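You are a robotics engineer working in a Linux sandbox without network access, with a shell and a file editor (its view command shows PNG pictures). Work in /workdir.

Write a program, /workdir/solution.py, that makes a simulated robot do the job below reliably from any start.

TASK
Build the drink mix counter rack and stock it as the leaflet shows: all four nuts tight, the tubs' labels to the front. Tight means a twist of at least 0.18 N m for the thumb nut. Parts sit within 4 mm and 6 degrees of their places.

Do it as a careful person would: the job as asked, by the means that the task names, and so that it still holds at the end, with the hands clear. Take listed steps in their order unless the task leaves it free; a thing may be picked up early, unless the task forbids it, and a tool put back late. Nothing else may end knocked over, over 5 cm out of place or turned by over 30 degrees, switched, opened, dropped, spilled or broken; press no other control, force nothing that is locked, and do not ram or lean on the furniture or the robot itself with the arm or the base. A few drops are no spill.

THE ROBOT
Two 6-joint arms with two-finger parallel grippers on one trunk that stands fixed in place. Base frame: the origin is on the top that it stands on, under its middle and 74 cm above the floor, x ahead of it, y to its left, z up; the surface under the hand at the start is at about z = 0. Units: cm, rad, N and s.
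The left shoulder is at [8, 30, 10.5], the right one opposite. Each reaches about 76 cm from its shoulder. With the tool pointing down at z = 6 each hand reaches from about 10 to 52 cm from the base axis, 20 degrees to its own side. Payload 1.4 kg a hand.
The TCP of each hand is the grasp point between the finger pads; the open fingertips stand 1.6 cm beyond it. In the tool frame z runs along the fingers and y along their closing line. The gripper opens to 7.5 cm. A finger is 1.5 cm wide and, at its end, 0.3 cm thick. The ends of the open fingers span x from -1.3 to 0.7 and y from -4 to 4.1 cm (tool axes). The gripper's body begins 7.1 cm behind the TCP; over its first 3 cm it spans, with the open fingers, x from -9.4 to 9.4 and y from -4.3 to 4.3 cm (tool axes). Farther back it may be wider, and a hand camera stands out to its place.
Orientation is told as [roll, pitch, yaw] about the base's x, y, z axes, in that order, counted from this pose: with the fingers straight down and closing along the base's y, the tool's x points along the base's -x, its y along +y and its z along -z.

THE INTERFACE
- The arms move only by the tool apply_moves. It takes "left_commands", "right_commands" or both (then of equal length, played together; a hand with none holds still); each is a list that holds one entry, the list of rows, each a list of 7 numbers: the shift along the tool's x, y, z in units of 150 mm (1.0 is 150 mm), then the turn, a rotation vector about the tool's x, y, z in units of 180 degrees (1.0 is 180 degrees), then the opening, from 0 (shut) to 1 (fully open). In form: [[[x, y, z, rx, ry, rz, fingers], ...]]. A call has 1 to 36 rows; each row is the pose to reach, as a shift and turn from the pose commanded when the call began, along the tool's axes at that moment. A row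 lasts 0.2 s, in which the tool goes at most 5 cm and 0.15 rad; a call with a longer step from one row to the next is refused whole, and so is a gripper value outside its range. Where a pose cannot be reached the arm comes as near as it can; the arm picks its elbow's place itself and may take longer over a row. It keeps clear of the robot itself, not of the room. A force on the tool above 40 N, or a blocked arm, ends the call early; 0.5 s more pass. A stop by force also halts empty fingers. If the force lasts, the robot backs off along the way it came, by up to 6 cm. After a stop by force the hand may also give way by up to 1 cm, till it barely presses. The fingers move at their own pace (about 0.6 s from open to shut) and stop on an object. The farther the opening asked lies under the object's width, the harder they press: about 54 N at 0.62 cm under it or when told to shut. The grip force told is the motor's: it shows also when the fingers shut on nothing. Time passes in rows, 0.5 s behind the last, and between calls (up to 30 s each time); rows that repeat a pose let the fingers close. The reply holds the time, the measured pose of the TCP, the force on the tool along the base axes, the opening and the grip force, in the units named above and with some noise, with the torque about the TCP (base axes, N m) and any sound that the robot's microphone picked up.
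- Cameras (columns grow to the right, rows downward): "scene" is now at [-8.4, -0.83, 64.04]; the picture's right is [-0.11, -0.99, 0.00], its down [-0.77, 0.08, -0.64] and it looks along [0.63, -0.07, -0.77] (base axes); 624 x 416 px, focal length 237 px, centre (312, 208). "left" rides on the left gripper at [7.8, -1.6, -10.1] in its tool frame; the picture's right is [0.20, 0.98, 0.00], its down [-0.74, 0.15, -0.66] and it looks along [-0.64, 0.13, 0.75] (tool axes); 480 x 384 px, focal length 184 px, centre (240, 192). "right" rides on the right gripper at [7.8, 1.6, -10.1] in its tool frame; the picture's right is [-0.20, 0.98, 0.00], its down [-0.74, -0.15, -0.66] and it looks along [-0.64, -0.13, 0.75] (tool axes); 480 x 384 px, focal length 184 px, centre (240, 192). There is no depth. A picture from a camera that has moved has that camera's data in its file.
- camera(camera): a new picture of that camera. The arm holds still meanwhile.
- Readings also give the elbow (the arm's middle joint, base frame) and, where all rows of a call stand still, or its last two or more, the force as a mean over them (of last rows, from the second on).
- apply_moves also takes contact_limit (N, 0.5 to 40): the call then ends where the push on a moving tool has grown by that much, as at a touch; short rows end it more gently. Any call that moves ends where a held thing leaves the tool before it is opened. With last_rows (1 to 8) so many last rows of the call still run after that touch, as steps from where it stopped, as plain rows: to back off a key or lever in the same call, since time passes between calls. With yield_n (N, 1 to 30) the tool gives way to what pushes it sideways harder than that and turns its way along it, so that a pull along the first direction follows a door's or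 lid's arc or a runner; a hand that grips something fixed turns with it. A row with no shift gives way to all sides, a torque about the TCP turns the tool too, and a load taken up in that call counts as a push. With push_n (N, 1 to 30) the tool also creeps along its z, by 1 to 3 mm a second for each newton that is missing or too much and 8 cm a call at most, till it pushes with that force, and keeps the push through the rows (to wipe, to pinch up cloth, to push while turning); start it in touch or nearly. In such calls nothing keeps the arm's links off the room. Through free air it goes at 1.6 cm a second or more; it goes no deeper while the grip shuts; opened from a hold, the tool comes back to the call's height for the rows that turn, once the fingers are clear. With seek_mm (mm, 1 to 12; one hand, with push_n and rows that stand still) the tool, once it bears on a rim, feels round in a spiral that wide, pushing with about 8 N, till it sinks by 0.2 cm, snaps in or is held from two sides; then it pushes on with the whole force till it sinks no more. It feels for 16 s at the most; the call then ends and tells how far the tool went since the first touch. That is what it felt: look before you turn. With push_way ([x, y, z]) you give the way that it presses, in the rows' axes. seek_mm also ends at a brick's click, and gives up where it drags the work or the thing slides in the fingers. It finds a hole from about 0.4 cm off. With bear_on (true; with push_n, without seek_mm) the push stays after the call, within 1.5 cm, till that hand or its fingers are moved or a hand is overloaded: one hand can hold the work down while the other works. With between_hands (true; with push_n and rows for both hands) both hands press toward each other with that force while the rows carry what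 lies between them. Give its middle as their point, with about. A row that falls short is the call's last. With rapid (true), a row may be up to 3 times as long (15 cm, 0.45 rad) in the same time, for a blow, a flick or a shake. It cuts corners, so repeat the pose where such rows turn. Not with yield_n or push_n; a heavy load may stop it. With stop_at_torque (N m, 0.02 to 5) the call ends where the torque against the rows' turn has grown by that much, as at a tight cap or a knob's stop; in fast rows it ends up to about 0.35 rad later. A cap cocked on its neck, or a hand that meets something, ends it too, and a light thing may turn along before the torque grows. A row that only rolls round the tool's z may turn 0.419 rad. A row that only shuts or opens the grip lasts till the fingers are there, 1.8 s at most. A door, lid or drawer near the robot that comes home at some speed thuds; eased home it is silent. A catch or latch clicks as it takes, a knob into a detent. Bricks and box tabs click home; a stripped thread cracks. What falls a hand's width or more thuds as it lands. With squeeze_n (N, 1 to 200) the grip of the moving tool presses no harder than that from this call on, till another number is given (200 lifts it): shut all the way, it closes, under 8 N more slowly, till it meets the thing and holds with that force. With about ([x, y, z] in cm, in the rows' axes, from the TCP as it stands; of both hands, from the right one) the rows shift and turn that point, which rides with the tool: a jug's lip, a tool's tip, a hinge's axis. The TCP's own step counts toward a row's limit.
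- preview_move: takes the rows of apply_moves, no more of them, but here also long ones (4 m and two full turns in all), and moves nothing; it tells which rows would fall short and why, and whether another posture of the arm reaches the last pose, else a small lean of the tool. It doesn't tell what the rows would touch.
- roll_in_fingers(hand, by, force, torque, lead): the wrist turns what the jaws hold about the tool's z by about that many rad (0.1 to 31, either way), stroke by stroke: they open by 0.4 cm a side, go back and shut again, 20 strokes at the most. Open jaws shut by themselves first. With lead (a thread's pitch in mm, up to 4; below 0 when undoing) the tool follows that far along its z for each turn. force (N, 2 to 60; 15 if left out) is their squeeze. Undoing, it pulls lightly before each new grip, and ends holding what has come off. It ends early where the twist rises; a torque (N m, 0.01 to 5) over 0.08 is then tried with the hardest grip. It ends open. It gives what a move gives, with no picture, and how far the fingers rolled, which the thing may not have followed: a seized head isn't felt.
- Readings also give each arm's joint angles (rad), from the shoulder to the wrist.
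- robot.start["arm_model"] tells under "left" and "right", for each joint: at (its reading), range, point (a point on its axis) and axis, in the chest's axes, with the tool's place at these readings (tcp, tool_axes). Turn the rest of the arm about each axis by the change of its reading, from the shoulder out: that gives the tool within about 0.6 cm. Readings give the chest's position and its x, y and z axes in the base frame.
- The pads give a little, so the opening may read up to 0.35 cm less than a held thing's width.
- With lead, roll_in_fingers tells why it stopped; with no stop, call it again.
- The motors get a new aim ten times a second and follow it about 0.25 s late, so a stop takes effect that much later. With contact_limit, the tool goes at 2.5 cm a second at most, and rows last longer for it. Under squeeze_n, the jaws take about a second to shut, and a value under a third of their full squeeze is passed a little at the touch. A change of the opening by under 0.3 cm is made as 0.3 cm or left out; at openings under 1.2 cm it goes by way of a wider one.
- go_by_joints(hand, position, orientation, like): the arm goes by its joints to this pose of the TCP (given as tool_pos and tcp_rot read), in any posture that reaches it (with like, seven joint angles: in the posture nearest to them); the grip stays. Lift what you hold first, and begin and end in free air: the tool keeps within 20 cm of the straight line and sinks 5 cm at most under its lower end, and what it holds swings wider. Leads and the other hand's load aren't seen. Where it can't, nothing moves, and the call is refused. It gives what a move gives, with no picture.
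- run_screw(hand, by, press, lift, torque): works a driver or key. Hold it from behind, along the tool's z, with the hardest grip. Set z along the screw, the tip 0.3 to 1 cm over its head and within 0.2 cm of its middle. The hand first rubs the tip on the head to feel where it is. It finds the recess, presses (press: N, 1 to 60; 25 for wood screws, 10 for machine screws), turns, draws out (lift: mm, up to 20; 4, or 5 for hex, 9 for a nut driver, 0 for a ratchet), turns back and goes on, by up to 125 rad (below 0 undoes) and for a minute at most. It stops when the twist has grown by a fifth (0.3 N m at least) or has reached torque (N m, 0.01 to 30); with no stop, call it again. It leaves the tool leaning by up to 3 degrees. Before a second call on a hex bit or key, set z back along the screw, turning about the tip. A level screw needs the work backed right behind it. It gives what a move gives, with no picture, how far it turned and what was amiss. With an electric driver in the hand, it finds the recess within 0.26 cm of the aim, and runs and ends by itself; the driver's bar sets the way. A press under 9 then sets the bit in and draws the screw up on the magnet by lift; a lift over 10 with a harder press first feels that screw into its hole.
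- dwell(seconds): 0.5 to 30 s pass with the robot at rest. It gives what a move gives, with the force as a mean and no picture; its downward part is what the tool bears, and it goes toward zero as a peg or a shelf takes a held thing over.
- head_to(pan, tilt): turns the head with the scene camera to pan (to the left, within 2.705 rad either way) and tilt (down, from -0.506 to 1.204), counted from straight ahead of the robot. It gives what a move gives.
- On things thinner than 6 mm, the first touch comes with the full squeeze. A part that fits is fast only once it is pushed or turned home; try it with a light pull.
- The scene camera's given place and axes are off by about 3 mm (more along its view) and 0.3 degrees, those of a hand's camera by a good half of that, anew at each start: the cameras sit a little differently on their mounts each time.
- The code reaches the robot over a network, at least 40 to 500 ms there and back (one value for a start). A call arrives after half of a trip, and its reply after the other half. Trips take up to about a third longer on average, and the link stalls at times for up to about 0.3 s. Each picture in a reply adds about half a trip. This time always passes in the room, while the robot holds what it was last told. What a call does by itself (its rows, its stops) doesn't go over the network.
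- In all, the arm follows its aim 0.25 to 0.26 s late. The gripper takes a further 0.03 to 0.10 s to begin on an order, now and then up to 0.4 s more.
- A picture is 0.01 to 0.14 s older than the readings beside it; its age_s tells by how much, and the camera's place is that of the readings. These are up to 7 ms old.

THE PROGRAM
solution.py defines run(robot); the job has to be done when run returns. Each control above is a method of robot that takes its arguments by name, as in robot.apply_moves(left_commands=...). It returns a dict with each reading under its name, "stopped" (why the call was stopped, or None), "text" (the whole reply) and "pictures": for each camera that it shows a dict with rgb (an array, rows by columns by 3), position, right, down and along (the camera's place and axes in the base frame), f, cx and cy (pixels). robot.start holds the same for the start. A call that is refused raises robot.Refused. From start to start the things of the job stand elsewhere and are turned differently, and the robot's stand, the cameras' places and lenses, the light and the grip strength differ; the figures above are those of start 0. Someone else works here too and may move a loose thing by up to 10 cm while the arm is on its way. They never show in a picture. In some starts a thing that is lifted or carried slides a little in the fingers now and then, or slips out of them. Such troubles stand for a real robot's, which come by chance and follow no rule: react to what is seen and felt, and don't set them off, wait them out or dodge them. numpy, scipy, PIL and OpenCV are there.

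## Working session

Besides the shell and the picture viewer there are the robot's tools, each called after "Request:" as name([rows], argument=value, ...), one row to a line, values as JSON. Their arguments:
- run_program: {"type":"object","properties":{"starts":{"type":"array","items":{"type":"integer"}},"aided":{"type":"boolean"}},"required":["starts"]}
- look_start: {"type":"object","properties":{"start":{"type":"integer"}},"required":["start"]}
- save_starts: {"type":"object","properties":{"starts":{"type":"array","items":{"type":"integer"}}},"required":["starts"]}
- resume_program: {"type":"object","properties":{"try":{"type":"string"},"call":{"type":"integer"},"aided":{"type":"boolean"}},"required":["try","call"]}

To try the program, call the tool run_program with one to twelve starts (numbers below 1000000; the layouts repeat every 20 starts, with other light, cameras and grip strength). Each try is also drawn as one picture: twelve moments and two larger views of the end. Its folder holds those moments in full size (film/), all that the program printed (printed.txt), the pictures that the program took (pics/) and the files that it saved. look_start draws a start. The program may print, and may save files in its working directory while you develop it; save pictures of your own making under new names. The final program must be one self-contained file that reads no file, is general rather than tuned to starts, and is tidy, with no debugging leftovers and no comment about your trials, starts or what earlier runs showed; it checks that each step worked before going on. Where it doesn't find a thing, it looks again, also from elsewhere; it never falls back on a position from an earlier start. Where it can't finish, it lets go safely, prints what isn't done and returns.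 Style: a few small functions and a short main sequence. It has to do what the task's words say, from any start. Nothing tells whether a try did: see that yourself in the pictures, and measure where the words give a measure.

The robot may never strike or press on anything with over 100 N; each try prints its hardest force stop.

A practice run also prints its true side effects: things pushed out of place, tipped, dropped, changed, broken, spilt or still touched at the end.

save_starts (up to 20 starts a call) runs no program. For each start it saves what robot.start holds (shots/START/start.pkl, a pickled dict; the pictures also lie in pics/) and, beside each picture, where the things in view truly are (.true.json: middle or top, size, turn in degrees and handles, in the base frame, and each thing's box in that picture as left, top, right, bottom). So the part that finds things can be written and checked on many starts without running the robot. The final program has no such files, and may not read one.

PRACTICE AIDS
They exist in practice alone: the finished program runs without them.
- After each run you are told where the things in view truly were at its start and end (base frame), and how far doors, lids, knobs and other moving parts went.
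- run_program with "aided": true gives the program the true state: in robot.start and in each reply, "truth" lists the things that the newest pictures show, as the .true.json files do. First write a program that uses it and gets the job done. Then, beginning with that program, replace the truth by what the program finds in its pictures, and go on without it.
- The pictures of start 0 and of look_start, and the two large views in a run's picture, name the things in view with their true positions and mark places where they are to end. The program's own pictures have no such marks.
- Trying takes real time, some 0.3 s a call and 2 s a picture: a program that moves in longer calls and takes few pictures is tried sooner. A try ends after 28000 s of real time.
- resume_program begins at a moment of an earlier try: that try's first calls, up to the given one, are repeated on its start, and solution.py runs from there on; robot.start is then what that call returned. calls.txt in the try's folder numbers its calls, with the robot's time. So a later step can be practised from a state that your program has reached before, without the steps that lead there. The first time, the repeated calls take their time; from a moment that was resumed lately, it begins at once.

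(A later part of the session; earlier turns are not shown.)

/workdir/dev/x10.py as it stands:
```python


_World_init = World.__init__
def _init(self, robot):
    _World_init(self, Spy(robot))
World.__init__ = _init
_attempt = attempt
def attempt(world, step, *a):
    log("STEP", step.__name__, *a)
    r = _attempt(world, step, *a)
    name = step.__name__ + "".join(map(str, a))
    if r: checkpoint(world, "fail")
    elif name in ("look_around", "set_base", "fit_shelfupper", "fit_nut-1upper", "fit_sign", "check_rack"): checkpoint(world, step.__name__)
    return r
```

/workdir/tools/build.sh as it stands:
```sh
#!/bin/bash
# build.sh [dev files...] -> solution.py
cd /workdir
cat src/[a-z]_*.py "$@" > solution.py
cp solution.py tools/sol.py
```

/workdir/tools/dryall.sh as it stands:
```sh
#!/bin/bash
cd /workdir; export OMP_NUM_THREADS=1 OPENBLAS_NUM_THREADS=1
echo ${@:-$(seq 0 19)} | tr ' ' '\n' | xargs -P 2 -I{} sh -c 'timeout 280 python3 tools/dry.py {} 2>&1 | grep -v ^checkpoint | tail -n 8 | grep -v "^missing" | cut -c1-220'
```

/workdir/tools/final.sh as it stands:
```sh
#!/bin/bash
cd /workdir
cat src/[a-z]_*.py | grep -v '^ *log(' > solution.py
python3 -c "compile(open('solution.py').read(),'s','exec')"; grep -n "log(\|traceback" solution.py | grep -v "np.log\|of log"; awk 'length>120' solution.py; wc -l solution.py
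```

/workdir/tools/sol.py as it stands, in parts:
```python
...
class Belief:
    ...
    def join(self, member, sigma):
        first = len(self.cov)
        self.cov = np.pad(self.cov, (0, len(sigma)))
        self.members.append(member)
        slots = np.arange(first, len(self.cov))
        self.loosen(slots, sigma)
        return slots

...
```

```bash
cd /workdir && for s in 221 237; do awk '/STEP lay/,0' runs/054_start$s/dev.txt | grep "STEP\|TROUBLE\|plan\|move_on\|make_room\|hues\|let_go" | cut -c1-200; done; wc -l /tmp/ts_new.txt; python3 - <<'E'
import re
for l in open('/tmp/ts_new.txt'):
    t=re.findall(r'([lo])\((-?\d+),(-?\d+)\)(-?[\d.]+)',l)
    order=''.join(x[0] for x in t); lo=[float(x[3]) for x in t if x[0]=='l']; o=[float(x[3]) for x in t if x[0]=='o']
    if order!='ollool' or 'miss []' not in l or min(o)-max(lo)<0.2: print(l.strip())
E
```

```text
[37 116s] STEP lay 0
[37 116s] move_on_table tub@[47.73  3.74 -0.02] left
[54 169s] let_go left tub@[7.89 8.36 2.31]
[59 184s] STEP to_leaflet
[59 184s]    plan 1.023003923886237
[59 184s] move_on_table tub@[6.92 8.   2.01] left
[62 192s] TROUBLE to_leaflet the tub has been moved 
[64 192s]    plan 1.9782298837865373
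[64 192s] move_on_table tub@[7.08 7.68 2.2 ] left
[78 219s] let_go left tub@[53.34  6.65  2.39]
[82 227s] STEP stand
[82 227s]    plan inf staging inf None
[82 227s]    plan inf None
[82 227s] make_room tub@[53.71  6.76  2.07]
[84 237s] move_on_table tub@[53.67  6.77  2.09] left
[101 273s] let_go left tub@[38.07 36.71  2.08]
[105 280s] TROUBLE stand neither hand can take the tub to its place 
[105 280s]    plan inf staging 4.94 ('left', array([16.  ,  8.67,  2.04]), 89)
[105 280s] move_on_table tub@[37.83 36.89  2.07] left
[118 312s] let_go left tub@[16.03  8.55  1.96]
[123 319s]    plan 1.94 ('left', 50)
[133 344s] move_on_table tub@[15.87  8.44  4.38] left
[139 362s] let_go left tub@[38.1  34.7   0.04]
[142 365s]    hues [[0.31, 0.31, 0.53, 7], [0.45, 0.46, 0.49, 12], [-0.05, 0.02, 0.12, 23], [-0.03, 0.04, 0.06, 17], [0.07, 0.09, 0.13, 8], [0.42, 0.49, 0.52, 12]]
[142 365s] STEP withdraw
[39 115s] STEP lay 0
[39 115s] move_on_table tub@[46.71 -6.26 -0.01] left
[56 157s] let_go left tub@[30.05 29.48  2.02]
[60 164s] STEP to_leaflet
[60 164s]    plan 1.3125193723273527
[60 164s] move_on_table tub@[30.09 29.52  2.  ] left
[74 194s] let_go left tub@[53.14 -3.3   2.04]
[81 218s] STEP stand
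[81 218s]    plan inf staging inf None
[81 218s]    plan inf None
[81 218s] make_room tub@[53.33 -3.31  2.05]
[83 226s] move_on_table tub@[53.28 -3.3   2.03] right
[99 251s] let_go right tub@[25.87 23.5   2.16]
[106 275s] TROUBLE stand neither hand can take the tub to its place 
[106 275s]    plan inf staging 4.0 ('left', array([30.  , 29.45,  2.04]), 89)
[106 275s] move_on_table tub@[25.97 23.65  1.99] left
[120 302s] let_go left tub@[30.08 29.46  1.93]
[124 308s]    plan 1.3 ('left', 50)
[133 321s] move_on_table tub@[30.64 29.22  4.43] left
[138 330s] let_go left tub@[25.99 23.3  -0.02]
[141 334s]    hues [[0.05, 0.14, 0.19, 20], [0.05, 0.13, 0.19, 24], [0.14, 0.2, 0.24, 15], [0.4, 0.42, 0.58, 7], [0.46, 0.53, 0.57, 16], [0.47, 0.52, 0.55, 17]]
[141 334s] STEP withdraw
52 /tmp/ts_new.txt
037_start110 miss ['nut'] o(48,27)0.44 l(50,18)0.09 l(51,5)0.09 o(42,-4)0.48 o(50,-5)0.46 l(57,-13)0.14
038_start110 miss ['nut'] o(47,27)0.44 l(50,18)0.09 l(50,5)0.10 o(42,-4)0.48 o(50,-5)0.47 l(57,-13)0.15
042_start121 miss [] o(48,3)0.45 l(49,-5)0.11 l(48,-12)0.12 o(49,-20)0.50 o(50,-28)0.54 l(58,-32)0.26
043_start130 miss ['nut'] o(48,27)0.42 l(51,18)0.05 l(51,6)0.06 o(42,-4)0.47 o(51,-5)0.44 l(57,-13)0.08
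043_start131 miss ['nut'] o(49,-1)0.50 l(50,-9)0.16 l(49,-17)0.18 o(47,-24)0.51 o(50,-35)0.48 l(52,-45)0.19
Traceback (most recent call last):
File "/workdir/tools/tubsurvey.py", line 20, in <module>
m=survey(w,[t for t in w.things if t.missing]); w.study(w.view(w.head))
File "<string>", line 1490, in survey
File "<string>", line 2865, in call
AttributeError: 'NoneType' object has no attribute 'get'
Traceback (most recent call last):
File "/workdir/tools/tubsurvey.py", line 20, in <module>
m=survey(w,[t for t in w.things if t.missing]); w.study(w.view(w.head))
File "<string>", line 1490, in survey
File "<string>", line 2865, in call
AttributeError: 'NoneType' object has no attribute 'get'
Traceback (most recent call last):
File "/workdir/tools/tubsurvey.py", line 20, in <module>
m=survey(w,[t for t in w.things if t.missing]); w.study(w.view(w.head))
File "<string>", line 1490, in survey
File "<string>", line 2865, in call
AttributeError: 'NoneType' object has no attribute 'get'
```

```bash
cd /workdir && tools/build.sh dev/dev.py dev/x10.py && SEED=4 tools/dryall.sh 12 17 2>&1 | tail -6 | cut -c1-200; rm -rf /tmp/src_055; cp -r src /tmp/src_055; tools/final.sh
```

```text
12 cpu 43 rows 963s [21.  0.] -92 semmD 70 15.0 3.4 0 True fr fr sh sh nu:0/95 nu:0/100 nu:0/55 nu:0/50 si st st stm st st st ch wi
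17 cpu 59 rows 1032s [19. -0.] -91 semmmmDD 70 15.0 1.9 0 True fr fr sh sh nu:0/90 nu:0/85 nu:0/60 nu:0/55 si st st stm st st stm ch wi
2792 solution.py
```

Request:
run_program(starts=[6004,6005,6006,6007,6008,6009,6010,6011,6012,6017,6001,6000])

```text
start 6004: the program ran to its end; ended at 2141 s after 1129 calls; force stops 0; side effects: none; picture: runs/055_start6004/film.png
truly, at the start (base frame, cm): counter rack base middle [23.3, -13.6, 1.3], turned -88.0 degrees; side frame middle [36.3, 14.1, 10.7], turned -98.0 degrees; side frame middle [35.5, 8.9, 10.7], turned -98.0 degrees; header sign middle [37.0, 19.2, 4.6], turned -8.0 degrees; small shelf middle [26.0, -33.2, 0.9], turned -2.0 degrees; orange drink mix tub middle [41.9, 1.2, 3.1], turned -76.0 degrees; orange drink mix tub middle [43.3, -24.6, 3.1], turned -71.0 degrees; orange drink mix tub middle [43.0, -32.8, 3.1], turned -88.0 degrees; small shelf middle [28.8, -41.7, 0.9], turned -1.0 degrees; lemon drink mix tub middle [40.0, -9.3, 3.1], turned -128.0 degrees; lemon drink mix tub middle [46.5, -16.7, 3.1], turned -91.0 degrees; lemon drink mix tub middle [45.9, -42.7, 3.1], turned 150.0 degrees; thumb nut middle [14.2, 17.5, 0.8], turned -146.0 degrees; thumb nut middle [12.9, 8.7, 0.8], turned -61.0 degrees; thumb nut middle [21.1, 9.8, 0.8], turned -106.0 degrees; thumb nut middle [18.7, 2.6, 0.8], turned -77.0 degrees
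truly, at the end (base frame, cm): counter rack base middle [17.2, -4.3, 1.3], turned -99.0 degrees; side frame middle [19.2, 6.2, 10.7], turned -99.0 degrees; side frame middle [15.6, -14.8, 10.7], turned -99.0 degrees; header sign middle [25.0, -5.4, 20.0], turned -99.0 degrees; small shelf middle [19.9, -4.8, 12.1], turned 80.0 degrees; orange drink mix tub middle [13.6, 1.8, 8.1], turned -98.0 degrees; orange drink mix tub middle [11.8, -9.0, 8.1], turned -100.0 degrees; orange drink mix tub middle [12.6, -3.4, 8.1], turned -98.0 degrees; small shelf middle [12.6, -3.5, 5.5], turned 80.0 degrees; lemon drink mix tub middle [20.8, 0.7, 14.7], turned -99.0 degrees; lemon drink mix tub middle [19.2, -10.0, 14.7], turned -99.0 degrees; lemon drink mix tub middle [20.0, -4.8, 14.7], turned -99.0 degrees; thumb nut middle [14.4, 7.0, 5.7], turned 161.0 degrees; thumb nut middle [10.9, -14.0, 5.7], turned -93.0 degrees; thumb nut middle [21.7, 5.8, 12.3], turned 6.0 degrees; thumb nut middle [18.2, -15.2, 12.3], turned 102.0 degrees
A trouble in set_base: the left arm was stopped on its way: stopped in row 14 (left hand): the held thing left the tool; the commanded pose is now the measured one.
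A trouble in stock: the tub does not sit right.

start 6005: the program ran to its end; ended at 3948 s after 1860 calls; force stops 2, the hardest at 40 N; side effects: none; picture: runs/055_start6005/film.png
truly, at the start (base frame, cm): counter rack base middle [26.1, -13.4, 1.3], turned 97.0 degrees; side frame middle [36.5, 14.3, 10.7], turned -85.0 degrees; side frame middle [36.9, 9.1, 10.7], turned -85.0 degrees; header sign middle [36.1, 19.4, 4.6], turned 5.0 degrees; small shelf middle [26.4, -32.5, 0.9], turned 1.0 degrees; orange drink mix tub middle [43.7, -1.8, 3.1], turned -79.0 degrees; orange drink mix tub middle [42.7, -24.3, 3.1], turned -23.0 degrees; orange drink mix tub middle [44.7, -31.4, 3.1], turned -101.0 degrees; small shelf middle [22.6, -41.7, 0.9], turned 6.0 degrees; lemon drink mix tub middle [41.8, -9.1, 3.1], turned -132.0 degrees; lemon drink mix tub middle [45.1, -16.6, 3.1], turned -89.0 degrees; lemon drink mix tub middle [50.6, -40.8, 3.1], turned -65.0 degrees; thumb nut middle [15.6, 22.3, 0.8], turned -78.0 degrees; thumb nut middle [11.1, 10.6, 0.8], turned -70.0 degrees; thumb nut middle [7.0, 4.9, 0.8], turned -92.0 degrees; thumb nut middle [8.9, -0.6, 0.8], turned -66.0 degrees
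truly, at the end (base frame, cm): counter rack base middle [23.7, -7.3, 1.3], turned -100.0 degrees; side frame middle [25.7, 3.2, 10.7], turned -100.0 degrees; side frame middle [22.1, -17.9, 10.7], turned -100.0 degrees; header sign middle [31.4, -8.8, 20.0], turned -100.0 degrees; small shelf middle [19.1, -6.6, 5.5], turned 80.0 degrees; orange drink mix tub middle [18.5, -11.9, 8.1], turned -100.0 degrees; orange drink mix tub middle [20.0, -1.2, 8.1], turned -108.0 degrees; orange drink mix tub middle [19.4, -6.5, 8.1], turned -100.0 degrees; small shelf middle [26.4, -7.8, 12.1], turned 80.0 degrees; lemon drink mix tub middle [25.3, -12.8, 14.7], turned -97.0 degrees; lemon drink mix tub middle [26.6, -7.9, 14.7], turned -99.0 degrees; lemon drink mix tub middle [9.2, 9.5, 3.1], turned -116.0 degrees; thumb nut middle [21.0, 4.0, 5.7], turned 86.0 degrees; thumb nut middle [28.3, 2.7, 12.3], turned 174.0 degrees; thumb nut middle [17.4, -17.1, 5.7], turned 102.0 degrees; thumb nut middle [24.7, -18.3, 12.3], turned 71.0 degrees
A trouble in set_base: the right hand was stopped: stopped in row 4 (right hand): the held thing left the tool; the commanded pose is now the measured one.
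A trouble in fit_frame: the fingers do not get round the frame.
A trouble in fit_shelf: the shelf has been moved.
A trouble in stock: the tub does not sit right.
A trouble in check_rack: the tub is not at its place.
A trouble in check_rack: the tub has been moved.
A trouble in check_rack: neither hand can take the sign to its place.
A trouble in check_rack: the sign was not at its place.
A trouble in check_rack: the tub has been moved.
A trouble in check_rack: the tub has been moved.
A trouble in check_rack: the tub was not at its place.
A trouble in check_rack: the tub was not at its place.
A trouble in check_rack: the tub has been moved.
A trouble in check_rack: the tub was not at its place.
A trouble in check_rack: the tub has been moved.
A trouble in check_rack: the tub has been moved.
A trouble in check_rack: the tub has been moved.
A trouble in check_rack: the left hand cannot reach that far.
A trouble in check_rack: the tub has been moved.
Stopped, as the tub has been moved. Not done: the last check.

start 6006: the program ran to its end; ended at 2355 s after 1161 calls; force stops 0; side effects: none; picture: runs/055_start6006/film.png
truly, at the start (base frame, cm): counter rack base middle [33.3, 3.3, 1.3], turned -91.0 degrees; side frame middle [40.0, 30.6, 10.7], turned -99.0 degrees; side frame middle [39.2, 25.5, 10.7], turned -99.0 degrees; header sign middle [40.8, 35.8, 4.6], turned -9.0 degrees; small shelf middle [23.7, -14.7, 0.9], turned -4.0 degrees; orange drink mix tub middle [48.8, 15.3, 3.1], turned -55.0 degrees; orange drink mix tub middle [48.7, -9.1, 3.1], turned -21.0 degrees; orange drink mix tub middle [42.6, -20.1, 3.1], turned -88.0 degrees; small shelf middle [34.2, -29.1, 0.9], turned 6.0 degrees; lemon drink mix tub middle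 [49.5, 7.0, 3.1], turned -137.0 degrees; lemon drink mix tub middle [47.4, -0.2, 3.1], turned -81.0 degrees; lemon drink mix tub middle [55.7, -23.6, 3.1], turned -84.0 degrees; thumb nut middle [24.0, 39.2, 0.8], turned 31.0 degrees; thumb nut middle [12.8, 21.9, 0.8], turned -78.0 degrees; thumb nut middle [19.9, 12.9, 0.8], turned -62.0 degrees; thumb nut middle [13.3, 6.5, 0.8], turned 49.0 degrees
truly, at the end (base frame, cm): counter rack base middle [20.7, 4.4, 1.3], turned -90.0 degrees; side frame middle [21.0, 15.1, 10.7], turned -90.0 degrees; side frame middle [20.9, -6.3, 10.7], turned -90.0 degrees; header sign middle [28.5, 4.5, 20.0], turned -90.0 degrees; small shelf middle [23.5, 4.4, 12.1], turned -90.0 degrees; orange drink mix tub middle [16.1, 4.4, 8.1], turned -91.0 degrees; orange drink mix tub middle [16.2, 9.9, 8.1], turned -89.0 degrees; orange drink mix tub middle [16.1, -0.7, 8.1], turned -89.0 degrees; small shelf middle [16.2, 4.5, 5.5], turned 90.0 degrees; lemon drink mix tub middle [23.6, -0.9, 14.7], turned -91.0 degrees; lemon drink mix tub middle [23.4, 4.3, 14.7], turned -91.0 degrees; lemon drink mix tub middle [23.6, 9.9, 14.7], turned -90.0 degrees; thumb nut middle [16.2, 15.2, 5.7], turned -103.0 degrees; thumb nut middle [23.6, 15.1, 12.3], turned -32.0 degrees; thumb nut middle [23.5, -6.3, 12.3], turned 75.0 degrees; thumb nut middle [16.1, -6.2, 5.7], turned -163.0 degrees

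start 6007: the program ran to its end; ended at 2506 s after 1186 calls; force stops 0; side effects: none; picture: runs/055_start6007/film.png
truly, at the start (base frame, cm): counter rack base middle [28.5, -14.0, 1.3], turned -86.0 degrees; side frame middle [42.6, 10.2, 10.7], turned -91.0 degrees; side frame middle [42.5, 5.0, 10.7], turned -91.0 degrees; header sign middle [42.6, 15.4, 4.6], turned -1.0 degrees; small shelf middle [28.5, -32.5, 0.9], turned 2.0 degrees; orange drink mix tub middle [49.7, -1.5, 3.1], turned -66.0 degrees; orange drink mix tub middle [45.2, -24.1, 3.1], turned 2.0 degrees; orange drink mix tub middle [48.2, -32.5, 3.1], turned -12.0 degrees; small shelf middle [32.5, -43.1, 0.9], turned -7.0 degrees; lemon drink mix tub middle [44.6, -8.8, 3.1], turned 42.0 degrees; lemon drink mix tub middle [45.6, -16.7, 3.1], turned -60.0 degrees; lemon drink mix tub middle [56.6, -42.1, 3.1], turned 64.0 degrees; thumb nut middle [34.5, 26.6, 0.8], turned 50.0 degrees; thumb nut middle [24.1, 14.9, 0.8], turned -101.0 degrees; thumb nut middle [18.4, 3.5, 0.8], turned -72.0 degrees; thumb nut middle [27.9, 2.3, 0.8], turned -78.0 degrees
truly, at the end (base frame, cm): counter rack base middle [21.1, -1.4, 1.3], turned -90.0 degrees; side frame middle [21.3, 9.3, 10.7], turned -90.0 degrees; side frame middle [21.5, -12.1, 10.7], turned -90.0 degrees; header sign middle [29.0, -1.2, 20.0], turned -89.0 degrees; small shelf middle [16.6, -1.5, 5.5], turned 90.0 degrees; orange drink mix tub middle [16.7, -1.2, 8.1], turned -88.0 degrees; orange drink mix tub middle [16.6, -6.7, 8.1], turned -89.0 degrees; orange drink mix tub middle [16.4, 4.0, 8.1], turned -91.0 degrees; small shelf middle [23.9, -1.5, 12.1], turned 91.0 degrees; lemon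 drink mix tub middle [24.1, -6.9, 14.7], turned -90.0 degrees; lemon drink mix tub middle [23.9, -1.2, 14.7], turned -87.0 degrees; lemon drink mix tub middle [24.0, 4.0, 14.7], turned -90.0 degrees; thumb nut middle [23.9, 9.3, 12.3], turned -158.0 degrees; thumb nut middle [16.5, 9.2, 5.7], turned 53.0 degrees; thumb nut middle [24.1, -12.0, 12.3], turned -66.0 degrees; thumb nut middle [16.7, -12.1, 5.7], turned -67.0 degrees
A trouble in stock: the tub does not sit right.
A trouble in stock: the tub was not at its place.

start 6008: the program ran to its end; ended at 1975 s after 1111 calls; force stops 0; side effects: none; picture: runs/055_start6008/film.png
truly, at the start (base frame, cm): counter rack base middle [26.7, -13.6, 1.3], turned -84.0 degrees; side frame middle [36.9, 14.1, 10.7], turned -89.0 degrees; side frame middle [37.0, 8.9, 10.7], turned -89.0 degrees; header sign middle [36.9, 19.3, 4.6], turned 1.0 degrees; small shelf middle [26.8, -32.9, 0.9], turned 4.0 degrees; orange drink mix tub middle [45.4, 1.3, 3.1], turned -127.0 degrees; orange drink mix tub middle [45.5, -23.8, 3.1], turned -47.0 degrees; orange drink mix tub middle [45.5, -31.5, 3.1], turned -105.0 degrees; small shelf middle [23.6, -42.9, 0.9], turned 5.0 degrees; lemon drink mix tub middle [44.9, -8.2, 3.1], turned -124.0 degrees; lemon drink mix tub middle [42.2, -15.4, 3.1], turned -102.0 degrees; lemon drink mix tub middle [41.7, -42.7, 3.1], turned -52.0 degrees; thumb nut middle [13.5, 20.2, 0.8], turned -107.0 degrees; thumb nut middle [12.9, 5.9, 0.8], turned -107.0 degrees; thumb nut middle [7.5, 1.8, 0.8], turned -73.0 degrees; thumb nut middle [8.2, -7.8, 0.8], turned -3.0 degrees
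truly, at the end (base frame, cm): counter rack base middle [24.0, -7.8, 1.3], turned -101.0 degrees; side frame middle [26.2, 2.6, 10.7], turned -101.0 degrees; side frame middle [22.2, -18.3, 10.7], turned -101.0 degrees; header sign middle [31.7, -9.2, 20.0], turned -101.0 degrees; small shelf middle [26.7, -8.4, 12.1], turned 79.0 degrees; orange drink mix tub middle [18.6, -12.3, 8.1], turned -102.0 degrees; orange drink mix tub middle [20.5, -1.6, 8.1], turned -100.0 degrees; orange drink mix tub middle [19.5, -7.0, 8.1], turned -100.0 degrees; small shelf middle [19.5, -7.0, 5.5], turned 79.0 degrees; lemon drink mix tub middle [26.6, -8.3, 14.7], turned -103.0 degrees; lemon drink mix tub middle [25.8, -13.6, 14.7], turned -100.0 degrees; lemon drink mix tub middle [27.8, -3.2, 14.7], turned -101.0 degrees; thumb nut middle [28.8, 2.1, 12.3], turned 90.0 degrees; thumb nut middle [21.5, 3.6, 5.7], turned 161.0 degrees; thumb nut middle [17.5, -17.4, 5.7], turned 82.0 degrees; thumb nut middle [24.8, -18.8, 12.3], turned 54.0 degrees
A trouble in set_base: the fingers do not get round the nut.
A trouble in fit_nut: the fingers do not get round the nut.

start 6009: the program ran to its end; ended at 2315 s after 1152 calls; force stops 0; side effects: none; picture: runs/055_start6009/film.png
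truly, at the start (base frame, cm): counter rack base middle [28.6, -8.6, 1.3], turned -88.0 degrees; side frame middle [41.8, 16.3, 10.7], turned -92.0 degrees; side frame middle [41.6, 11.1, 10.7], turned -92.0 degrees; header sign middle [42.0, 21.5, 4.6], turned -2.0 degrees; small shelf middle [31.3, -27.0, 0.9], turned 0.0 degrees; orange drink mix tub middle [43.5, 4.3, 3.1], turned -48.0 degrees; orange drink mix tub middle [44.4, -18.6, 3.1], turned -43.0 degrees; orange drink mix tub middle [50.1, -26.3, 3.1], turned -102.0 degrees; small shelf middle [29.1, -37.0, 0.9], turned -2.0 degrees; lemon drink mix tub middle [48.7, -3.5, 3.1], turned 23.0 degrees; lemon drink mix tub middle [49.1, -10.6, 3.1], turned -73.0 degrees; lemon drink mix tub middle [48.4, -37.8, 3.1], turned -73.0 degrees; thumb nut middle [19.4, 18.0, 0.8], turned -83.0 degrees; thumb nut middle [14.6, 10.7, 0.8], turned -64.0 degrees; thumb nut middle [28.0, 12.7, 0.8], turned -79.0 degrees; thumb nut middle [19.9, 10.8, 0.8], turned -68.0 degrees
truly, at the end (base frame, cm): counter rack base middle [18.8, -0.1, 1.3], turned -90.0 degrees; side frame middle [19.0, 10.6, 10.7], turned -90.0 degrees; side frame middle [19.1, -10.7, 10.7], turned -90.0 degrees; header sign middle [26.6, 0.0, 20.0], turned -90.0 degrees; small shelf middle [21.7, -0.1, 12.1], turned 90.0 degrees; orange drink mix tub middle [14.5, 0.0, 8.1], turned -92.0 degrees; orange drink mix tub middle [14.3, 5.3, 8.1], turned -88.0 degrees; orange drink mix tub middle [14.5, -5.4, 8.1], turned -91.0 degrees; small shelf middle [14.3, -0.1, 5.5], turned 90.0 degrees; lemon drink mix tub middle [21.7, -5.6, 14.7], turned -91.0 degrees; lemon drink mix tub middle [21.6, -0.2, 14.7], turned -89.0 degrees; lemon drink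 mix tub middle [21.8, 5.4, 14.7], turned -91.0 degrees; thumb nut middle [14.2, 10.6, 5.7], turned 97.0 degrees; thumb nut middle [21.6, 10.6, 12.3], turned 54.0 degrees; thumb nut middle [21.7, -10.7, 12.3], turned -138.0 degrees; thumb nut middle [14.3, -10.7, 5.7], turned -52.0 degrees
A trouble in check_rack: the tub does not sit right.

start 6010: the program ran to its end; ended at 2015 s after 1082 calls; force stops 0; side effects: none; picture: runs/055_start6010/film.png
truly, at the start (base frame, cm): counter rack base middle [25.3, 13.8, 1.3], turned 9.0 degrees; side frame middle [40.9, 41.8, 10.7], turned -98.0 degrees; side frame middle [40.2, 36.6, 10.7], turned -98.0 degrees; header sign middle [41.6, 47.0, 4.6], turned -8.0 degrees; small shelf middle [19.7, -6.0, 0.9], turned 5.0 degrees; orange drink mix tub middle [47.5, 26.6, 3.1], turned -77.0 degrees; orange drink mix tub middle [42.1, -4.4, 3.1], turned -5.0 degrees; orange drink mix tub middle [50.4, -5.2, 3.1], turned -110.0 degrees; small shelf middle [32.1, -15.8, 0.9], turned -1.0 degrees; lemon drink mix tub middle [50.3, 17.9, 3.1], turned -144.0 degrees; lemon drink mix tub middle [50.4, 5.3, 3.1], turned -53.0 degrees; lemon drink mix tub middle [57.1, -13.5, 3.1], turned -29.0 degrees; thumb nut middle [16.8, 42.1, 0.8], turned -58.0 degrees; thumb nut middle [21.9, 38.0, 0.8], turned -121.0 degrees; thumb nut middle [27.1, 36.9, 0.8], turned 77.0 degrees; thumb nut middle [26.3, 30.1, 0.8], turned -107.0 degrees
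truly, at the end (base frame, cm): counter rack base middle [19.7, 2.9, 1.3], turned -89.0 degrees; side frame middle [19.8, 13.6, 10.7], turned -89.0 degrees; side frame middle [20.1, -7.8, 10.7], turned -89.0 degrees; header sign middle [27.5, 3.2, 20.0], turned -89.0 degrees; small shelf middle [15.1, 2.8, 5.5], turned 91.0 degrees; orange drink mix tub middle [15.3, 3.0, 8.1], turned -89.0 degrees; orange drink mix tub middle [15.2, 8.2, 8.1], turned -89.0 degrees; orange drink mix tub middle [15.5, -2.4, 8.1], turned -91.0 degrees; small shelf middle [22.6, 2.9, 12.1], turned 91.0 degrees; lemon drink mix tub middle [22.7, 2.9, 14.7], turned -89.0 degrees; lemon drink mix tub middle [22.6, -2.5, 14.7], turned -89.0 degrees; lemon drink mix tub middle [22.5, 8.3, 14.7], turned -89.0 degrees; thumb nut middle [15.3, -7.8, 5.7], turned -176.0 degrees; thumb nut middle [15.0, 13.6, 5.7], turned 30.0 degrees; thumb nut middle [22.4, 13.7, 12.3], turned -146.0 degrees; thumb nut middle [22.7, -7.7, 12.3], turned -167.0 degrees
A trouble in stock: the tub has been moved.
A trouble in stock: the tub does not sit right.

start 6011: the program ran to its end; ended at 2004 s after 1192 calls; force stops 0; side effects: none; picture: runs/055_start6011/film.png
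truly, at the start (base frame, cm): counter rack base middle [32.3, -12.7, 1.3], turned -88.0 degrees; side frame middle [41.4, 15.3, 10.7], turned -106.0 degrees; side frame middle [40.0, 10.3, 10.7], turned -106.0 degrees; header sign middle [42.9, 20.3, 4.6], turned -16.0 degrees; small shelf middle [26.0, -31.3, 0.9], turned -4.0 degrees; orange drink mix tub middle [48.9, -1.1, 3.1], turned -72.0 degrees; orange drink mix tub middle [47.0, -24.2, 3.1], turned -36.0 degrees; orange drink mix tub middle [50.0, -35.0, 3.1], turned -119.0 degrees; small shelf middle [30.6, -42.6, 0.9], turned 6.0 degrees; lemon drink mix tub middle [50.0, -9.3, 3.1], turned -129.0 degrees; lemon drink mix tub middle [49.2, -17.0, 3.1], turned -81.0 degrees; lemon drink mix tub middle [51.9, -44.6, 3.1], turned 113.0 degrees; thumb nut middle [21.8, 20.4, 0.8], turned -90.0 degrees; thumb nut middle [20.1, 4.8, 0.8], turned -112.0 degrees; thumb nut middle [14.0, 4.0, 0.8], turned -76.0 degrees; thumb nut middle [18.0, -8.2, 0.8], turned -100.0 degrees
truly, at the end (base frame, cm): counter rack base middle [19.5, -2.9, 1.3], turned -90.0 degrees; side frame middle [19.8, 7.7, 10.7], turned -90.0 degrees; side frame middle [19.8, -13.6, 10.7], turned -90.0 degrees; header sign middle [27.4, -2.8, 20.0], turned -90.0 degrees; small shelf middle [15.0, -2.9, 5.5], turned 90.0 degrees; orange drink mix tub middle [14.8, -2.8, 8.1], turned -89.0 degrees; orange drink mix tub middle [15.0, 2.6, 8.1], turned -88.0 degrees; orange drink mix tub middle [15.1, -8.4, 8.1], turned -91.0 degrees; small shelf middle [22.4, -3.0, 12.1], turned 90.0 degrees; lemon drink mix tub middle [22.4, -2.9, 14.7], turned -88.0 degrees; lemon drink mix tub middle [22.5, -8.3, 14.7], turned -91.0 degrees; lemon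 drink mix tub middle [22.7, 2.4, 14.7], turned -92.0 degrees; thumb nut middle [15.0, 7.7, 5.7], turned 97.0 degrees; thumb nut middle [22.4, 7.7, 12.3], turned 116.0 degrees; thumb nut middle [15.0, -13.6, 5.7], turned -113.0 degrees; thumb nut middle [22.4, -13.6, 12.3], turned -25.0 degrees
A trouble in stock: the tub does not sit right.

start 6012: the program ran to its end; ended at 2189 s after 1108 calls; force stops 0; side effects: none; picture: runs/055_start6012/film.png
truly, at the start (base frame, cm): counter rack base middle [25.2, -8.6, 1.3], turned -156.0 degrees; side frame middle [43.0, 21.0, 10.7], turned -89.0 degrees; side frame middle [43.2, 15.8, 10.7], turned -89.0 degrees; header sign middle [42.9, 26.2, 4.6], turned 1.0 degrees; small shelf middle [32.2, -28.1, 0.9], turned -3.0 degrees; orange drink mix tub middle [47.8, 5.6, 3.1], turned -67.0 degrees; orange drink mix tub middle [47.1, -18.8, 3.1], turned -51.0 degrees; orange drink mix tub middle [50.0, -26.4, 3.1], turned -106.0 degrees; small shelf middle [26.7, -38.9, 0.9], turned 8.0 degrees; lemon drink mix tub middle [49.2, -2.4, 3.1], turned 81.0 degrees; lemon drink mix tub middle [47.0, -11.1, 3.1], turned -100.0 degrees; lemon drink mix tub middle [53.0, -34.0, 3.1], turned -54.0 degrees; thumb nut middle [17.2, 19.9, 0.8], turned -120.0 degrees; thumb nut middle [23.6, 20.0, 0.8], turned -75.0 degrees; thumb nut middle [34.7, 9.1, 0.8], turned -92.0 degrees; thumb nut middle [17.9, 9.1, 0.8], turned -64.0 degrees
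truly, at the end (base frame, cm): counter rack base middle [20.8, 2.4, 1.3], turned -91.0 degrees; side frame middle [21.2, 13.1, 10.7], turned -91.0 degrees; side frame middle [20.9, -8.2, 10.7], turned -91.0 degrees; header sign middle [28.7, 2.5, 20.0], turned -91.0 degrees; small shelf middle [16.2, 2.5, 5.5], turned 89.0 degrees; orange drink mix tub middle [16.1, 2.7, 8.1], turned -90.0 degrees; orange drink mix tub middle [16.4, 7.9, 8.1], turned -90.0 degrees; orange drink mix tub middle [16.3, -3.0, 8.1], turned -92.0 degrees; small shelf middle [23.7, 2.4, 12.1], turned 89.0 degrees; lemon drink mix tub middle [23.6, 7.9, 14.7], turned -90.0 degrees; lemon drink mix tub middle [23.8, 2.4, 14.7], turned -91.0 degrees; lemon drink mix tub middle [23.8, -3.0, 14.7], turned -93.0 degrees; thumb nut middle [16.4, 13.2, 5.7], turned 130.0 degrees; thumb nut middle [23.8, 13.1, 12.3], turned -82.0 degrees; thumb nut middle [23.5, -8.2, 12.3], turned -65.0 degrees; thumb nut middle [16.1, -8.2, 5.7], turned 127.0 degrees

start 6017: the program ran to its end; ended at 2462 s after 1263 calls; force stops 0; side effects: none; picture: runs/055_start6017/film.png
truly, at the start (base frame, cm): counter rack base middle [29.8, -18.6, 1.3], turned -86.0 degrees; side frame middle [41.3, 7.7, 10.7], turned -101.0 degrees; side frame middle [40.3, 2.6, 10.7], turned -101.0 degrees; header sign middle [42.3, 12.8, 4.6], turned -11.0 degrees; small shelf middle [26.6, -39.3, 0.9], turned 1.0 degrees; orange drink mix tub middle [46.4, -6.4, 3.1], turned -62.0 degrees; orange drink mix tub middle [49.4, -29.2, 3.1], turned -41.0 degrees; orange drink mix tub middle [44.0, -39.6, 3.1], turned -90.0 degrees; small shelf middle [32.7, -49.7, 0.9], turned -3.0 degrees;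 lemon drink mix tub middle [48.0, -14.0, 3.1], turned -130.0 degrees; lemon drink mix tub middle [46.2, -21.5, 3.1], turned -65.0 degrees; lemon drink mix tub middle [52.7, -49.7, 3.1], turned 10.0 degrees; thumb nut middle [15.4, 14.5, 0.8], turned -80.0 degrees; thumb nut middle [23.1, 9.0, 0.8], turned -121.0 degrees; thumb nut middle [16.2, -9.3, 0.8], turned -96.0 degrees; thumb nut middle [22.8, 0.3, 0.8], turned -17.0 degrees
truly, at the end (base frame, cm): counter rack base middle [19.3, 0.4, 1.3], turned -89.0 degrees; side frame middle [19.3, 11.1, 10.7], turned -89.0 degrees; side frame middle [19.7, -10.3, 10.7], turned -89.0 degrees; header sign middle [27.1, 0.6, 20.0], turned -89.0 degrees; small shelf middle [14.7, 0.4, 5.5], turned 91.0 degrees; orange drink mix tub middle [14.8, -5.2, 8.1], turned -89.0 degrees; orange drink mix tub middle [14.6, 5.8, 8.1], turned -90.0 degrees; orange drink mix tub middle [14.7, 0.4, 8.1], turned -89.0 degrees; small shelf middle [22.1, 0.4, 12.1], turned 91.0 degrees; lemon drink mix tub middle [22.3, 0.3, 14.7], turned -89.0 degrees; lemon drink mix tub middle [22.4, -5.1, 14.7], turned -91.0 degrees; lemon drink mix tub middle [22.0, 5.7, 14.7], turned -90.0 degrees; thumb nut middle [22.3, -10.3, 12.3], turned -18.0 degrees; thumb nut middle [14.5, 11.0, 5.7], turned -12.0 degrees; thumb nut middle [21.9, 11.1, 12.3], turned -76.0 degrees; thumb nut middle [14.9, -10.4, 5.7], turned -121.0 degrees
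A trouble in set_base: the right arm was stopped on its way: stopped in row 5 (right hand): the held thing left the tool; the commanded pose is now the measured one.
A trouble in stock: the tub does not sit right.

start 6001: the program ran to its end; ended at 2017 s after 1109 calls; force stops 1, the hardest at 40 N; side effects: none; picture: runs/055_start6001/film.png
truly, at the start (base frame, cm): counter rack base middle [32.7, -8.0, 1.3], turned -90.0 degrees; side frame middle [40.7, 16.3, 10.7], turned -93.0 degrees; side frame middle [40.4, 11.1, 10.7], turned -93.0 degrees; header sign middle [41.0, 21.5, 4.6], turned -3.0 degrees; small shelf middle [30.5, -31.2, 0.9], turned 180.0 degrees; orange drink mix tub middle [47.9, 3.6, 3.1], turned -64.0 degrees; orange drink mix tub middle [49.4, -20.2, 3.1], turned -22.0 degrees; orange drink mix tub middle [50.4, -27.5, 3.1], turned -32.0 degrees; small shelf middle [31.8, -40.3, 0.9], turned 1.0 degrees; lemon drink mix tub middle [48.8, -4.5, 3.1], turned -130.0 degrees; lemon drink mix tub middle [48.6, -12.4, 3.1], turned -82.0 degrees; lemon drink mix tub middle [58.1, -32.2, 3.1], turned 16.0 degrees; thumb nut middle [11.8, 22.2, 0.8], turned -57.0 degrees; thumb nut middle [19.5, 21.7, 0.8], turned 104.0 degrees; thumb nut middle [26.6, 13.5, 0.8], turned -74.0 degrees; thumb nut middle [11.2, -0.6, 0.8], turned -172.0 degrees
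truly, at the end (base frame, cm): counter rack base middle [18.3, -2.8, 1.3], turned -92.0 degrees; side frame middle [18.8, 7.8, 10.7], turned -92.0 degrees; side frame middle [18.3, -13.5, 10.7], turned -92.0 degrees; header sign middle [26.2, -2.9, 20.0], turned -91.0 degrees; small shelf middle [13.7, -2.7, 5.5], turned -92.0 degrees; orange drink mix tub middle [13.8, -2.8, 8.1], turned -94.0 degrees; orange drink mix tub middle [14.1, 2.6, 8.1], turned -90.0 degrees; orange drink mix tub middle [13.8, -8.1, 8.1], turned -93.0 degrees; small shelf middle [21.1, -3.0, 12.1], turned 89.0 degrees; lemon drink mix tub middle [21.1, -8.3, 14.7], turned -94.0 degrees; lemon drink mix tub middle [21.0, -2.9, 14.7], turned -90.0 degrees; lemon drink mix tub middle [21.2, 2.5, 14.7], turned -92.0 degrees; thumb nut middle [21.4, 7.7, 12.3], turned 127.0 degrees; thumb nut middle [14.0, 7.9, 5.7], turned 38.0 degrees; thumb nut middle [20.9, -13.6, 12.3], turned -109.0 degrees; thumb nut middle [13.5, -13.4, 5.7], turned 158.0 degrees
A trouble in fit_frame: the right arm was stopped on its way: stopped in row 23 (right hand): the held thing left the tool; the commanded pose is now the measured one.
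A trouble in fit_frame: the right arm was stopped on its way: stopped in row 12 (right hand): the force on the tool passed its limit at 40 N (the readings are from after the stop); the commanded pose is now the measured one.
A trouble in fit_frame: the frame was not at its place.
A trouble in stock: the tub was not at its place.

start 6000: the program ran to its end; ended at 2222 s after 1212 calls; force stops 0; side effects: none; picture: runs/055_start6000/film.png
truly, at the start (base frame, cm): counter rack base middle [30.5, -19.2, 1.3], turned -87.0 degrees; side frame middle [42.7, 11.4, 10.7], turned -98.0 degrees; side frame middle [42.0, 6.2, 10.7], turned -98.0 degrees; header sign middle [43.4, 16.5, 4.6], turned -8.0 degrees; small shelf middle [33.6, -38.0, 0.9], turned 0.0 degrees; orange drink mix tub middle [45.5, -4.6, 3.1], turned -54.0 degrees; orange drink mix tub middle [49.0, -29.0, 3.1], turned -50.0 degrees; orange drink mix tub middle [50.5, -36.5, 3.1], turned -105.0 degrees; small shelf middle [31.1, -46.7, 0.9], turned 4.0 degrees; lemon drink mix tub middle [48.9, -13.2, 3.1], turned -133.0 degrees; lemon drink mix tub middle [49.7, -20.4, 3.1], turned -77.0 degrees; lemon drink mix tub middle [49.5, -49.1, 3.1], turned 76.0 degrees; thumb nut middle [17.5, 16.0, 0.8], turned -64.0 degrees; thumb nut middle [26.5, 8.9, 0.8], turned -77.0 degrees; thumb nut middle [18.0, 2.3, 0.8], turned -60.0 degrees; thumb nut middle [28.7, -2.2, 0.8], turned -77.0 degrees
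truly, at the end (base frame, cm): counter rack base middle [19.5, 3.5, 1.3], turned -90.0 degrees; side frame middle [19.8, 14.2, 10.7], turned -91.0 degrees; side frame middle [19.7, -7.2, 10.7], turned -90.0 degrees; header sign middle [27.3, 3.6, 20.0], turned -90.0 degrees; small shelf middle [22.4, 3.4, 12.1], turned 90.0 degrees; orange drink mix tub middle [14.9, 3.7, 8.1], turned -91.0 degrees; orange drink mix tub middle [14.9, 9.1, 8.1], turned -87.0 degrees; orange drink mix tub middle [15.1, -1.8, 8.1], turned -91.0 degrees; small shelf middle [14.9, 3.5, 5.5], turned 90.0 degrees; lemon drink mix tub middle [22.3, 3.4, 14.7], turned -90.0 degrees; lemon drink mix tub middle [22.6, -1.8, 14.7], turned -91.0 degrees; lemon drink mix tub middle [22.4, 8.9, 14.7], turned -89.0 degrees; thumb nut middle [22.4, 14.2, 12.3], turned -142.0 degrees; thumb nut middle [15.0, 14.3, 5.7], turned -154.0 degrees; thumb nut middle [22.3, -7.2, 12.3], turned 154.0 degrees; thumb nut middle [14.9, -7.1, 5.7], turned -121.0 degrees
A trouble in stock: the tub does not sit right.
A trouble in stock: the tub does not sit right.
A trouble in stock: the tub does not sit right.
```

```bash
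cd /workdir && cat > /tmp/chk.py <<'E'
import numpy as np
# base; frames; sign; shelves (lower, upper); orange x3; lemon x3; nuts x4
D={
6004:[(17.2,-4.3,1.3,-99),(19.2,6.2,10.7,-99),(15.6,-14.8,10.7,-99),(25.0,-5.4,20,-99),(12.6,-3.5,5.5,80),(19.9,-4.8,12.1,80),(13.6,1.8,8.1,-98),(11.8,-9.0,8.1,-100),(12.6,-3.4,8.1,-98),(20.8,.7,14.7,-99),(19.2,-10,14.7,-99),(20,-4.8,14.7,-99)],
6006:[(20.7,4.4,1.3,-90),(21,15.1,10.7,-90),(20.9,-6.3,10.7,-90),(28.5,4.5,20,-90),(16.2,4.5,5.5,90),(23.5,4.4,12.1,-90),(16.1,4.4,8.1,-91),(16.2,9.9,8.1,-89),(16.1,-.7,8.1,-89),(23.6,-.9,14.7,-91),(23.4,4.3,14.7,-91),(23.6,9.9,14.7,-90)],
6007:[(21.1,-1.4,1.3,-90),(21.3,9.3,10.7,-90),(21.5,-12.1,10.7,-90),(29,-1.2,20,-89),(16.6,-1.5,5.5,90),(23.9,-1.5,12.1,91),(16.7,-1.2,8.1,-88),(16.6,-6.7,8.1,-89),(16.4,4,8.1,-91),(24.1,-6.9,14.7,-90),(23.9,-1.2,14.7,-87),(24,4,14.7,-90)],
6008:[(24,-7.8,1.3,-101),(26.2,2.6,10.7,-101),(22.2,-18.3,10.7,-101),(31.7,-9.2,20,-101),(19.5,-7,5.5,79),(26.7,-8.4,12.1,79),(18.6,-12.3,8.1,-102),(20.5,-1.6,8.1,-100),(19.5,-7,8.1,-100),(26.6,-8.3,14.7,-103),(25.8,-13.6,14.7,-100),(27.8,-3.2,14.7,-101)],
6009:[(18.8,-.1,1.3,-90),(19,10.6,10.7,-90),(19.1,-10.7,10.7,-90),(26.6,0,20,-90),(14.3,-.1,5.5,90),(21.7,-.1,12.1,90),(14.5,0,8.1,-92),(14.3,5.3,8.1,-88),(14.5,-5.4,8.1,-91),(21.7,-5.6,14.7,-91),(21.6,-.2,14.7,-89),(21.8,5.4,14.7,-91)],
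6010:[(19.7,2.9,1.3,-89),(19.8,13.6,10.7,-89),(20.1,-7.8,10.7,-89),(27.5,3.2,20,-89),(15.1,2.8,5.5,91),(22.6,2.9,12.1,91),(15.3,3,8.1,-89),(15.2,8.2,8.1,-89),(15.5,-2.4,8.1,-91),(22.7,2.9,14.7,-89),(22.6,-2.5,14.7,-89),(22.5,8.3,14.7,-89)],
6011:[(19.5,-2.9,1.3,-90),(19.8,7.7,10.7,-90),(19.8,-13.6,10.7,-90),(27.4,-2.8,20,-90),(15,-2.9,5.5,90),(22.4,-3,12.1,90),(14.8,-2.8,8.1,-89),(15,2.6,8.1,-88),(15.1,-8.4,8.1,-91),(22.4,-2.9,14.7,-88),(22.5,-8.3,14.7,-91),(22.7,2.4,14.7,-92)],
6012:[(20.8,2.4,1.3,-91),(21.2,13.1,10.7,-91),(20.9,-8.2,10.7,-91),(28.7,2.5,20,-91),(16.2,2.5,5.5,89),(23.7,2.4,12.1,89),(16.1,2.7,8.1,-90),(16.4,7.9,8.1,-90),(16.3,-3,8.1,-92),(23.6,7.9,14.7,-90),(23.8,2.4,14.7,-91),(23.8,-3,14.7,-93)],
6017:[(19.3,.4,1.3,-89),(19.3,11.1,10.7,-89),(19.7,-10.3,10.7,-89),(27.1,.6,20,-89),(14.7,.4,5.5,91),(22.1,.4,12.1,91),(14.8,-5.2,8.1,-89),(14.6,5.8,8.1,-90),(14.7,.4,8.1,-89),(22.3,.3,14.7,-89),(22.4,-5.1,14.7,-91),(22,5.7,14.7,-90)],
6001:[(18.3,-2.8,1.3,-92),(18.8,7.8,10.7,-92),(18.3,-13.5,10.7,-92),(26.2,-2.9,20,-91),(13.7,-2.7,5.5,-92),(21.1,-3,12.1,89),(13.8,-2.8,8.1,-94),(14.1,2.6,8.1,-90),(13.8,-8.1,8.1,-93),(21.1,-8.3,14.7,-94),(21,-2.9,14.7,-90),(21.2,2.5,14.7,-92)],
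6000:[(19.5,3.5,1.3,-90),(19.8,14.2,10.7,-91),(19.7,-7.2,10.7,-90),(27.3,3.6,20,-90),(14.9,3.5,5.5,90),(22.4,3.4,12.1,90),(14.9,3.7,8.1,-91),(14.9,9.1,8.1,-87),(15.1,-1.8,8.1,-91),(22.3,3.4,14.7,-90),(22.6,-1.8,14.7,-91),(22.4,8.9,14.7,-89)]}
def rel(a,b,yaw):
    t=np.radians(yaw+90); d=np.subtract(a[:2],b[:2]); return np.array([d[0]*np.cos(t)+d[1]*np.sin(t),-d[0]*np.sin(t)+d[1]*np.cos(t)])
def check(D):
  for k,v in D.items():
    b=v[0]; y=b[3]; e=[]
    for p,(x,ys) in zip(v[1:6],[(.27,(10.7,-10.7))]*2+[(7.87,(0,)),(-4.53,(0,)),(2.87,(0,))]): e.append(min(np.hypot(*(rel(p,b,y)-(x,q))) for q in ys))
    t=[min(np.hypot(*(rel(p,v[4+i//3],y)-(0,q))) for q in (0,5.35,-5.35)) for i,p in enumerate(v[6:])]
    print(k,'rack %.2f'%max(e),'tubs %.2f'%max(t),'turn',max(abs(p[3]-y) for p in v[6:]),'z ok',[p[2] for p in v[6:]]==[8.1]*3+[14.7]*3)
check(D)
E
python3 /tmp/chk.py; ls runs/055_start6005/pics/*.png | sed 's/.*\///' | sort -n | awk -F_ '$1>1080' | head -120 | tr '\n' ' '; grep -n "head_to" runs/055_start6005/calls.txt | head -20 | tr '\n' ';'
```

```text
6004 rack 0.22 tubs 0.22 turn 1 z ok True
6006 rack 0.12 tubs 0.18 turn 1 z ok True
6007 rack 0.20 tubs 0.32 turn 3 z ok True
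6008 rack 0.13 tubs 0.15 turn 2 z ok True
6009 rack 0.12 tubs 0.22 turn 2 z ok True
6010 rack 0.18 tubs 0.34 turn 2 z ok True
6011 rack 0.10 tubs 0.30 turn 2 z ok True
6012 rack 0.24 tubs 0.25 turn 2 z ok True
6017 rack 0.11 tubs 0.26 turn 2 z ok True
6001 rack 0.18 tubs 0.29 turn 2 z ok True
6000 rack 0.12 tubs 0.25 turn 3 z ok True
1083_left.png 1084_right.png 1087_left.png 1088_right.png 1093_left.png 1095_left.png 1100_left.png 1103_left.png 1106_right.png 1107_left.png 1112_right.png 1113_left.png 1116_right.png 1117_left.png 1122_right.png 1123_left.png 1126_right.png 1127_left.png 1132_right.png 1134_right.png 1139_right.png 1141_right.png 1146_right.png 1149_right.png 1151_right.png 1155_right.png 1158_right.png 1162_left.png 1163_right.png 1166_left.png 1167_right.png 1169_left.png 1170_right.png 1174_left.png 1175_right.png 1178_left.png 1179_right.png 1186_right.png 1188_right.png 1194_right.png 1197_right.png 1201_left.png 1202_right.png 1206_left.png 1207_right.png 1209_left.png 1210_right.png 1213_left.png 1214_right.png 1218_right.png 1221_right.png 1223_right.png 1227_right.png 1229_right.png 1234_left.png 1235_right.png 1240_left.png 1241_right.png 1245_left.png 1246_right.png 1250_left.png 1251_right.png 1254_left.png 1255_right.png 1260_left.png 1262_left.png 1266_left.png 1269_left.png 1273_right.png 1274_left.png 1278_right.png 1279_left.png 1281_right.png 1282_left.png 1285_right.png 1286_left.png 1291_right.png 1293_right.png 1297_right.png 1302_right.png 1306_left.png 1307_right.png 1311_left.png 1312_right.png 1316_left.png 1317_right.png 1321_left.png 1322_right.png 1326_left.png 1327_right.png 1331_left.png 1332_right.png 1336_left.png 1337_right.png 1341_left.png 1342_right.png 1346_left.png 1347_right.png 1350_left.png 1351_right.png 1355_left.png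 1357_left.png 1362_right.png 1364_right.png 1367_scene.png 1370_right.png 1375_left.png 1380_right.png 1382_right.png 1386_scene.png 1389_left.png 1391_left.png 1393_left.png 1398_right.png 1400_right.png 1402_scene.png 1405_right.png 1411_left.png 1413_left.png 1418_left.png 5:5 18.2 s head_to;7:7 24.2 s head_to;9:9 27.2 s head_to;1316:1316 2521.9 s head_to;
```

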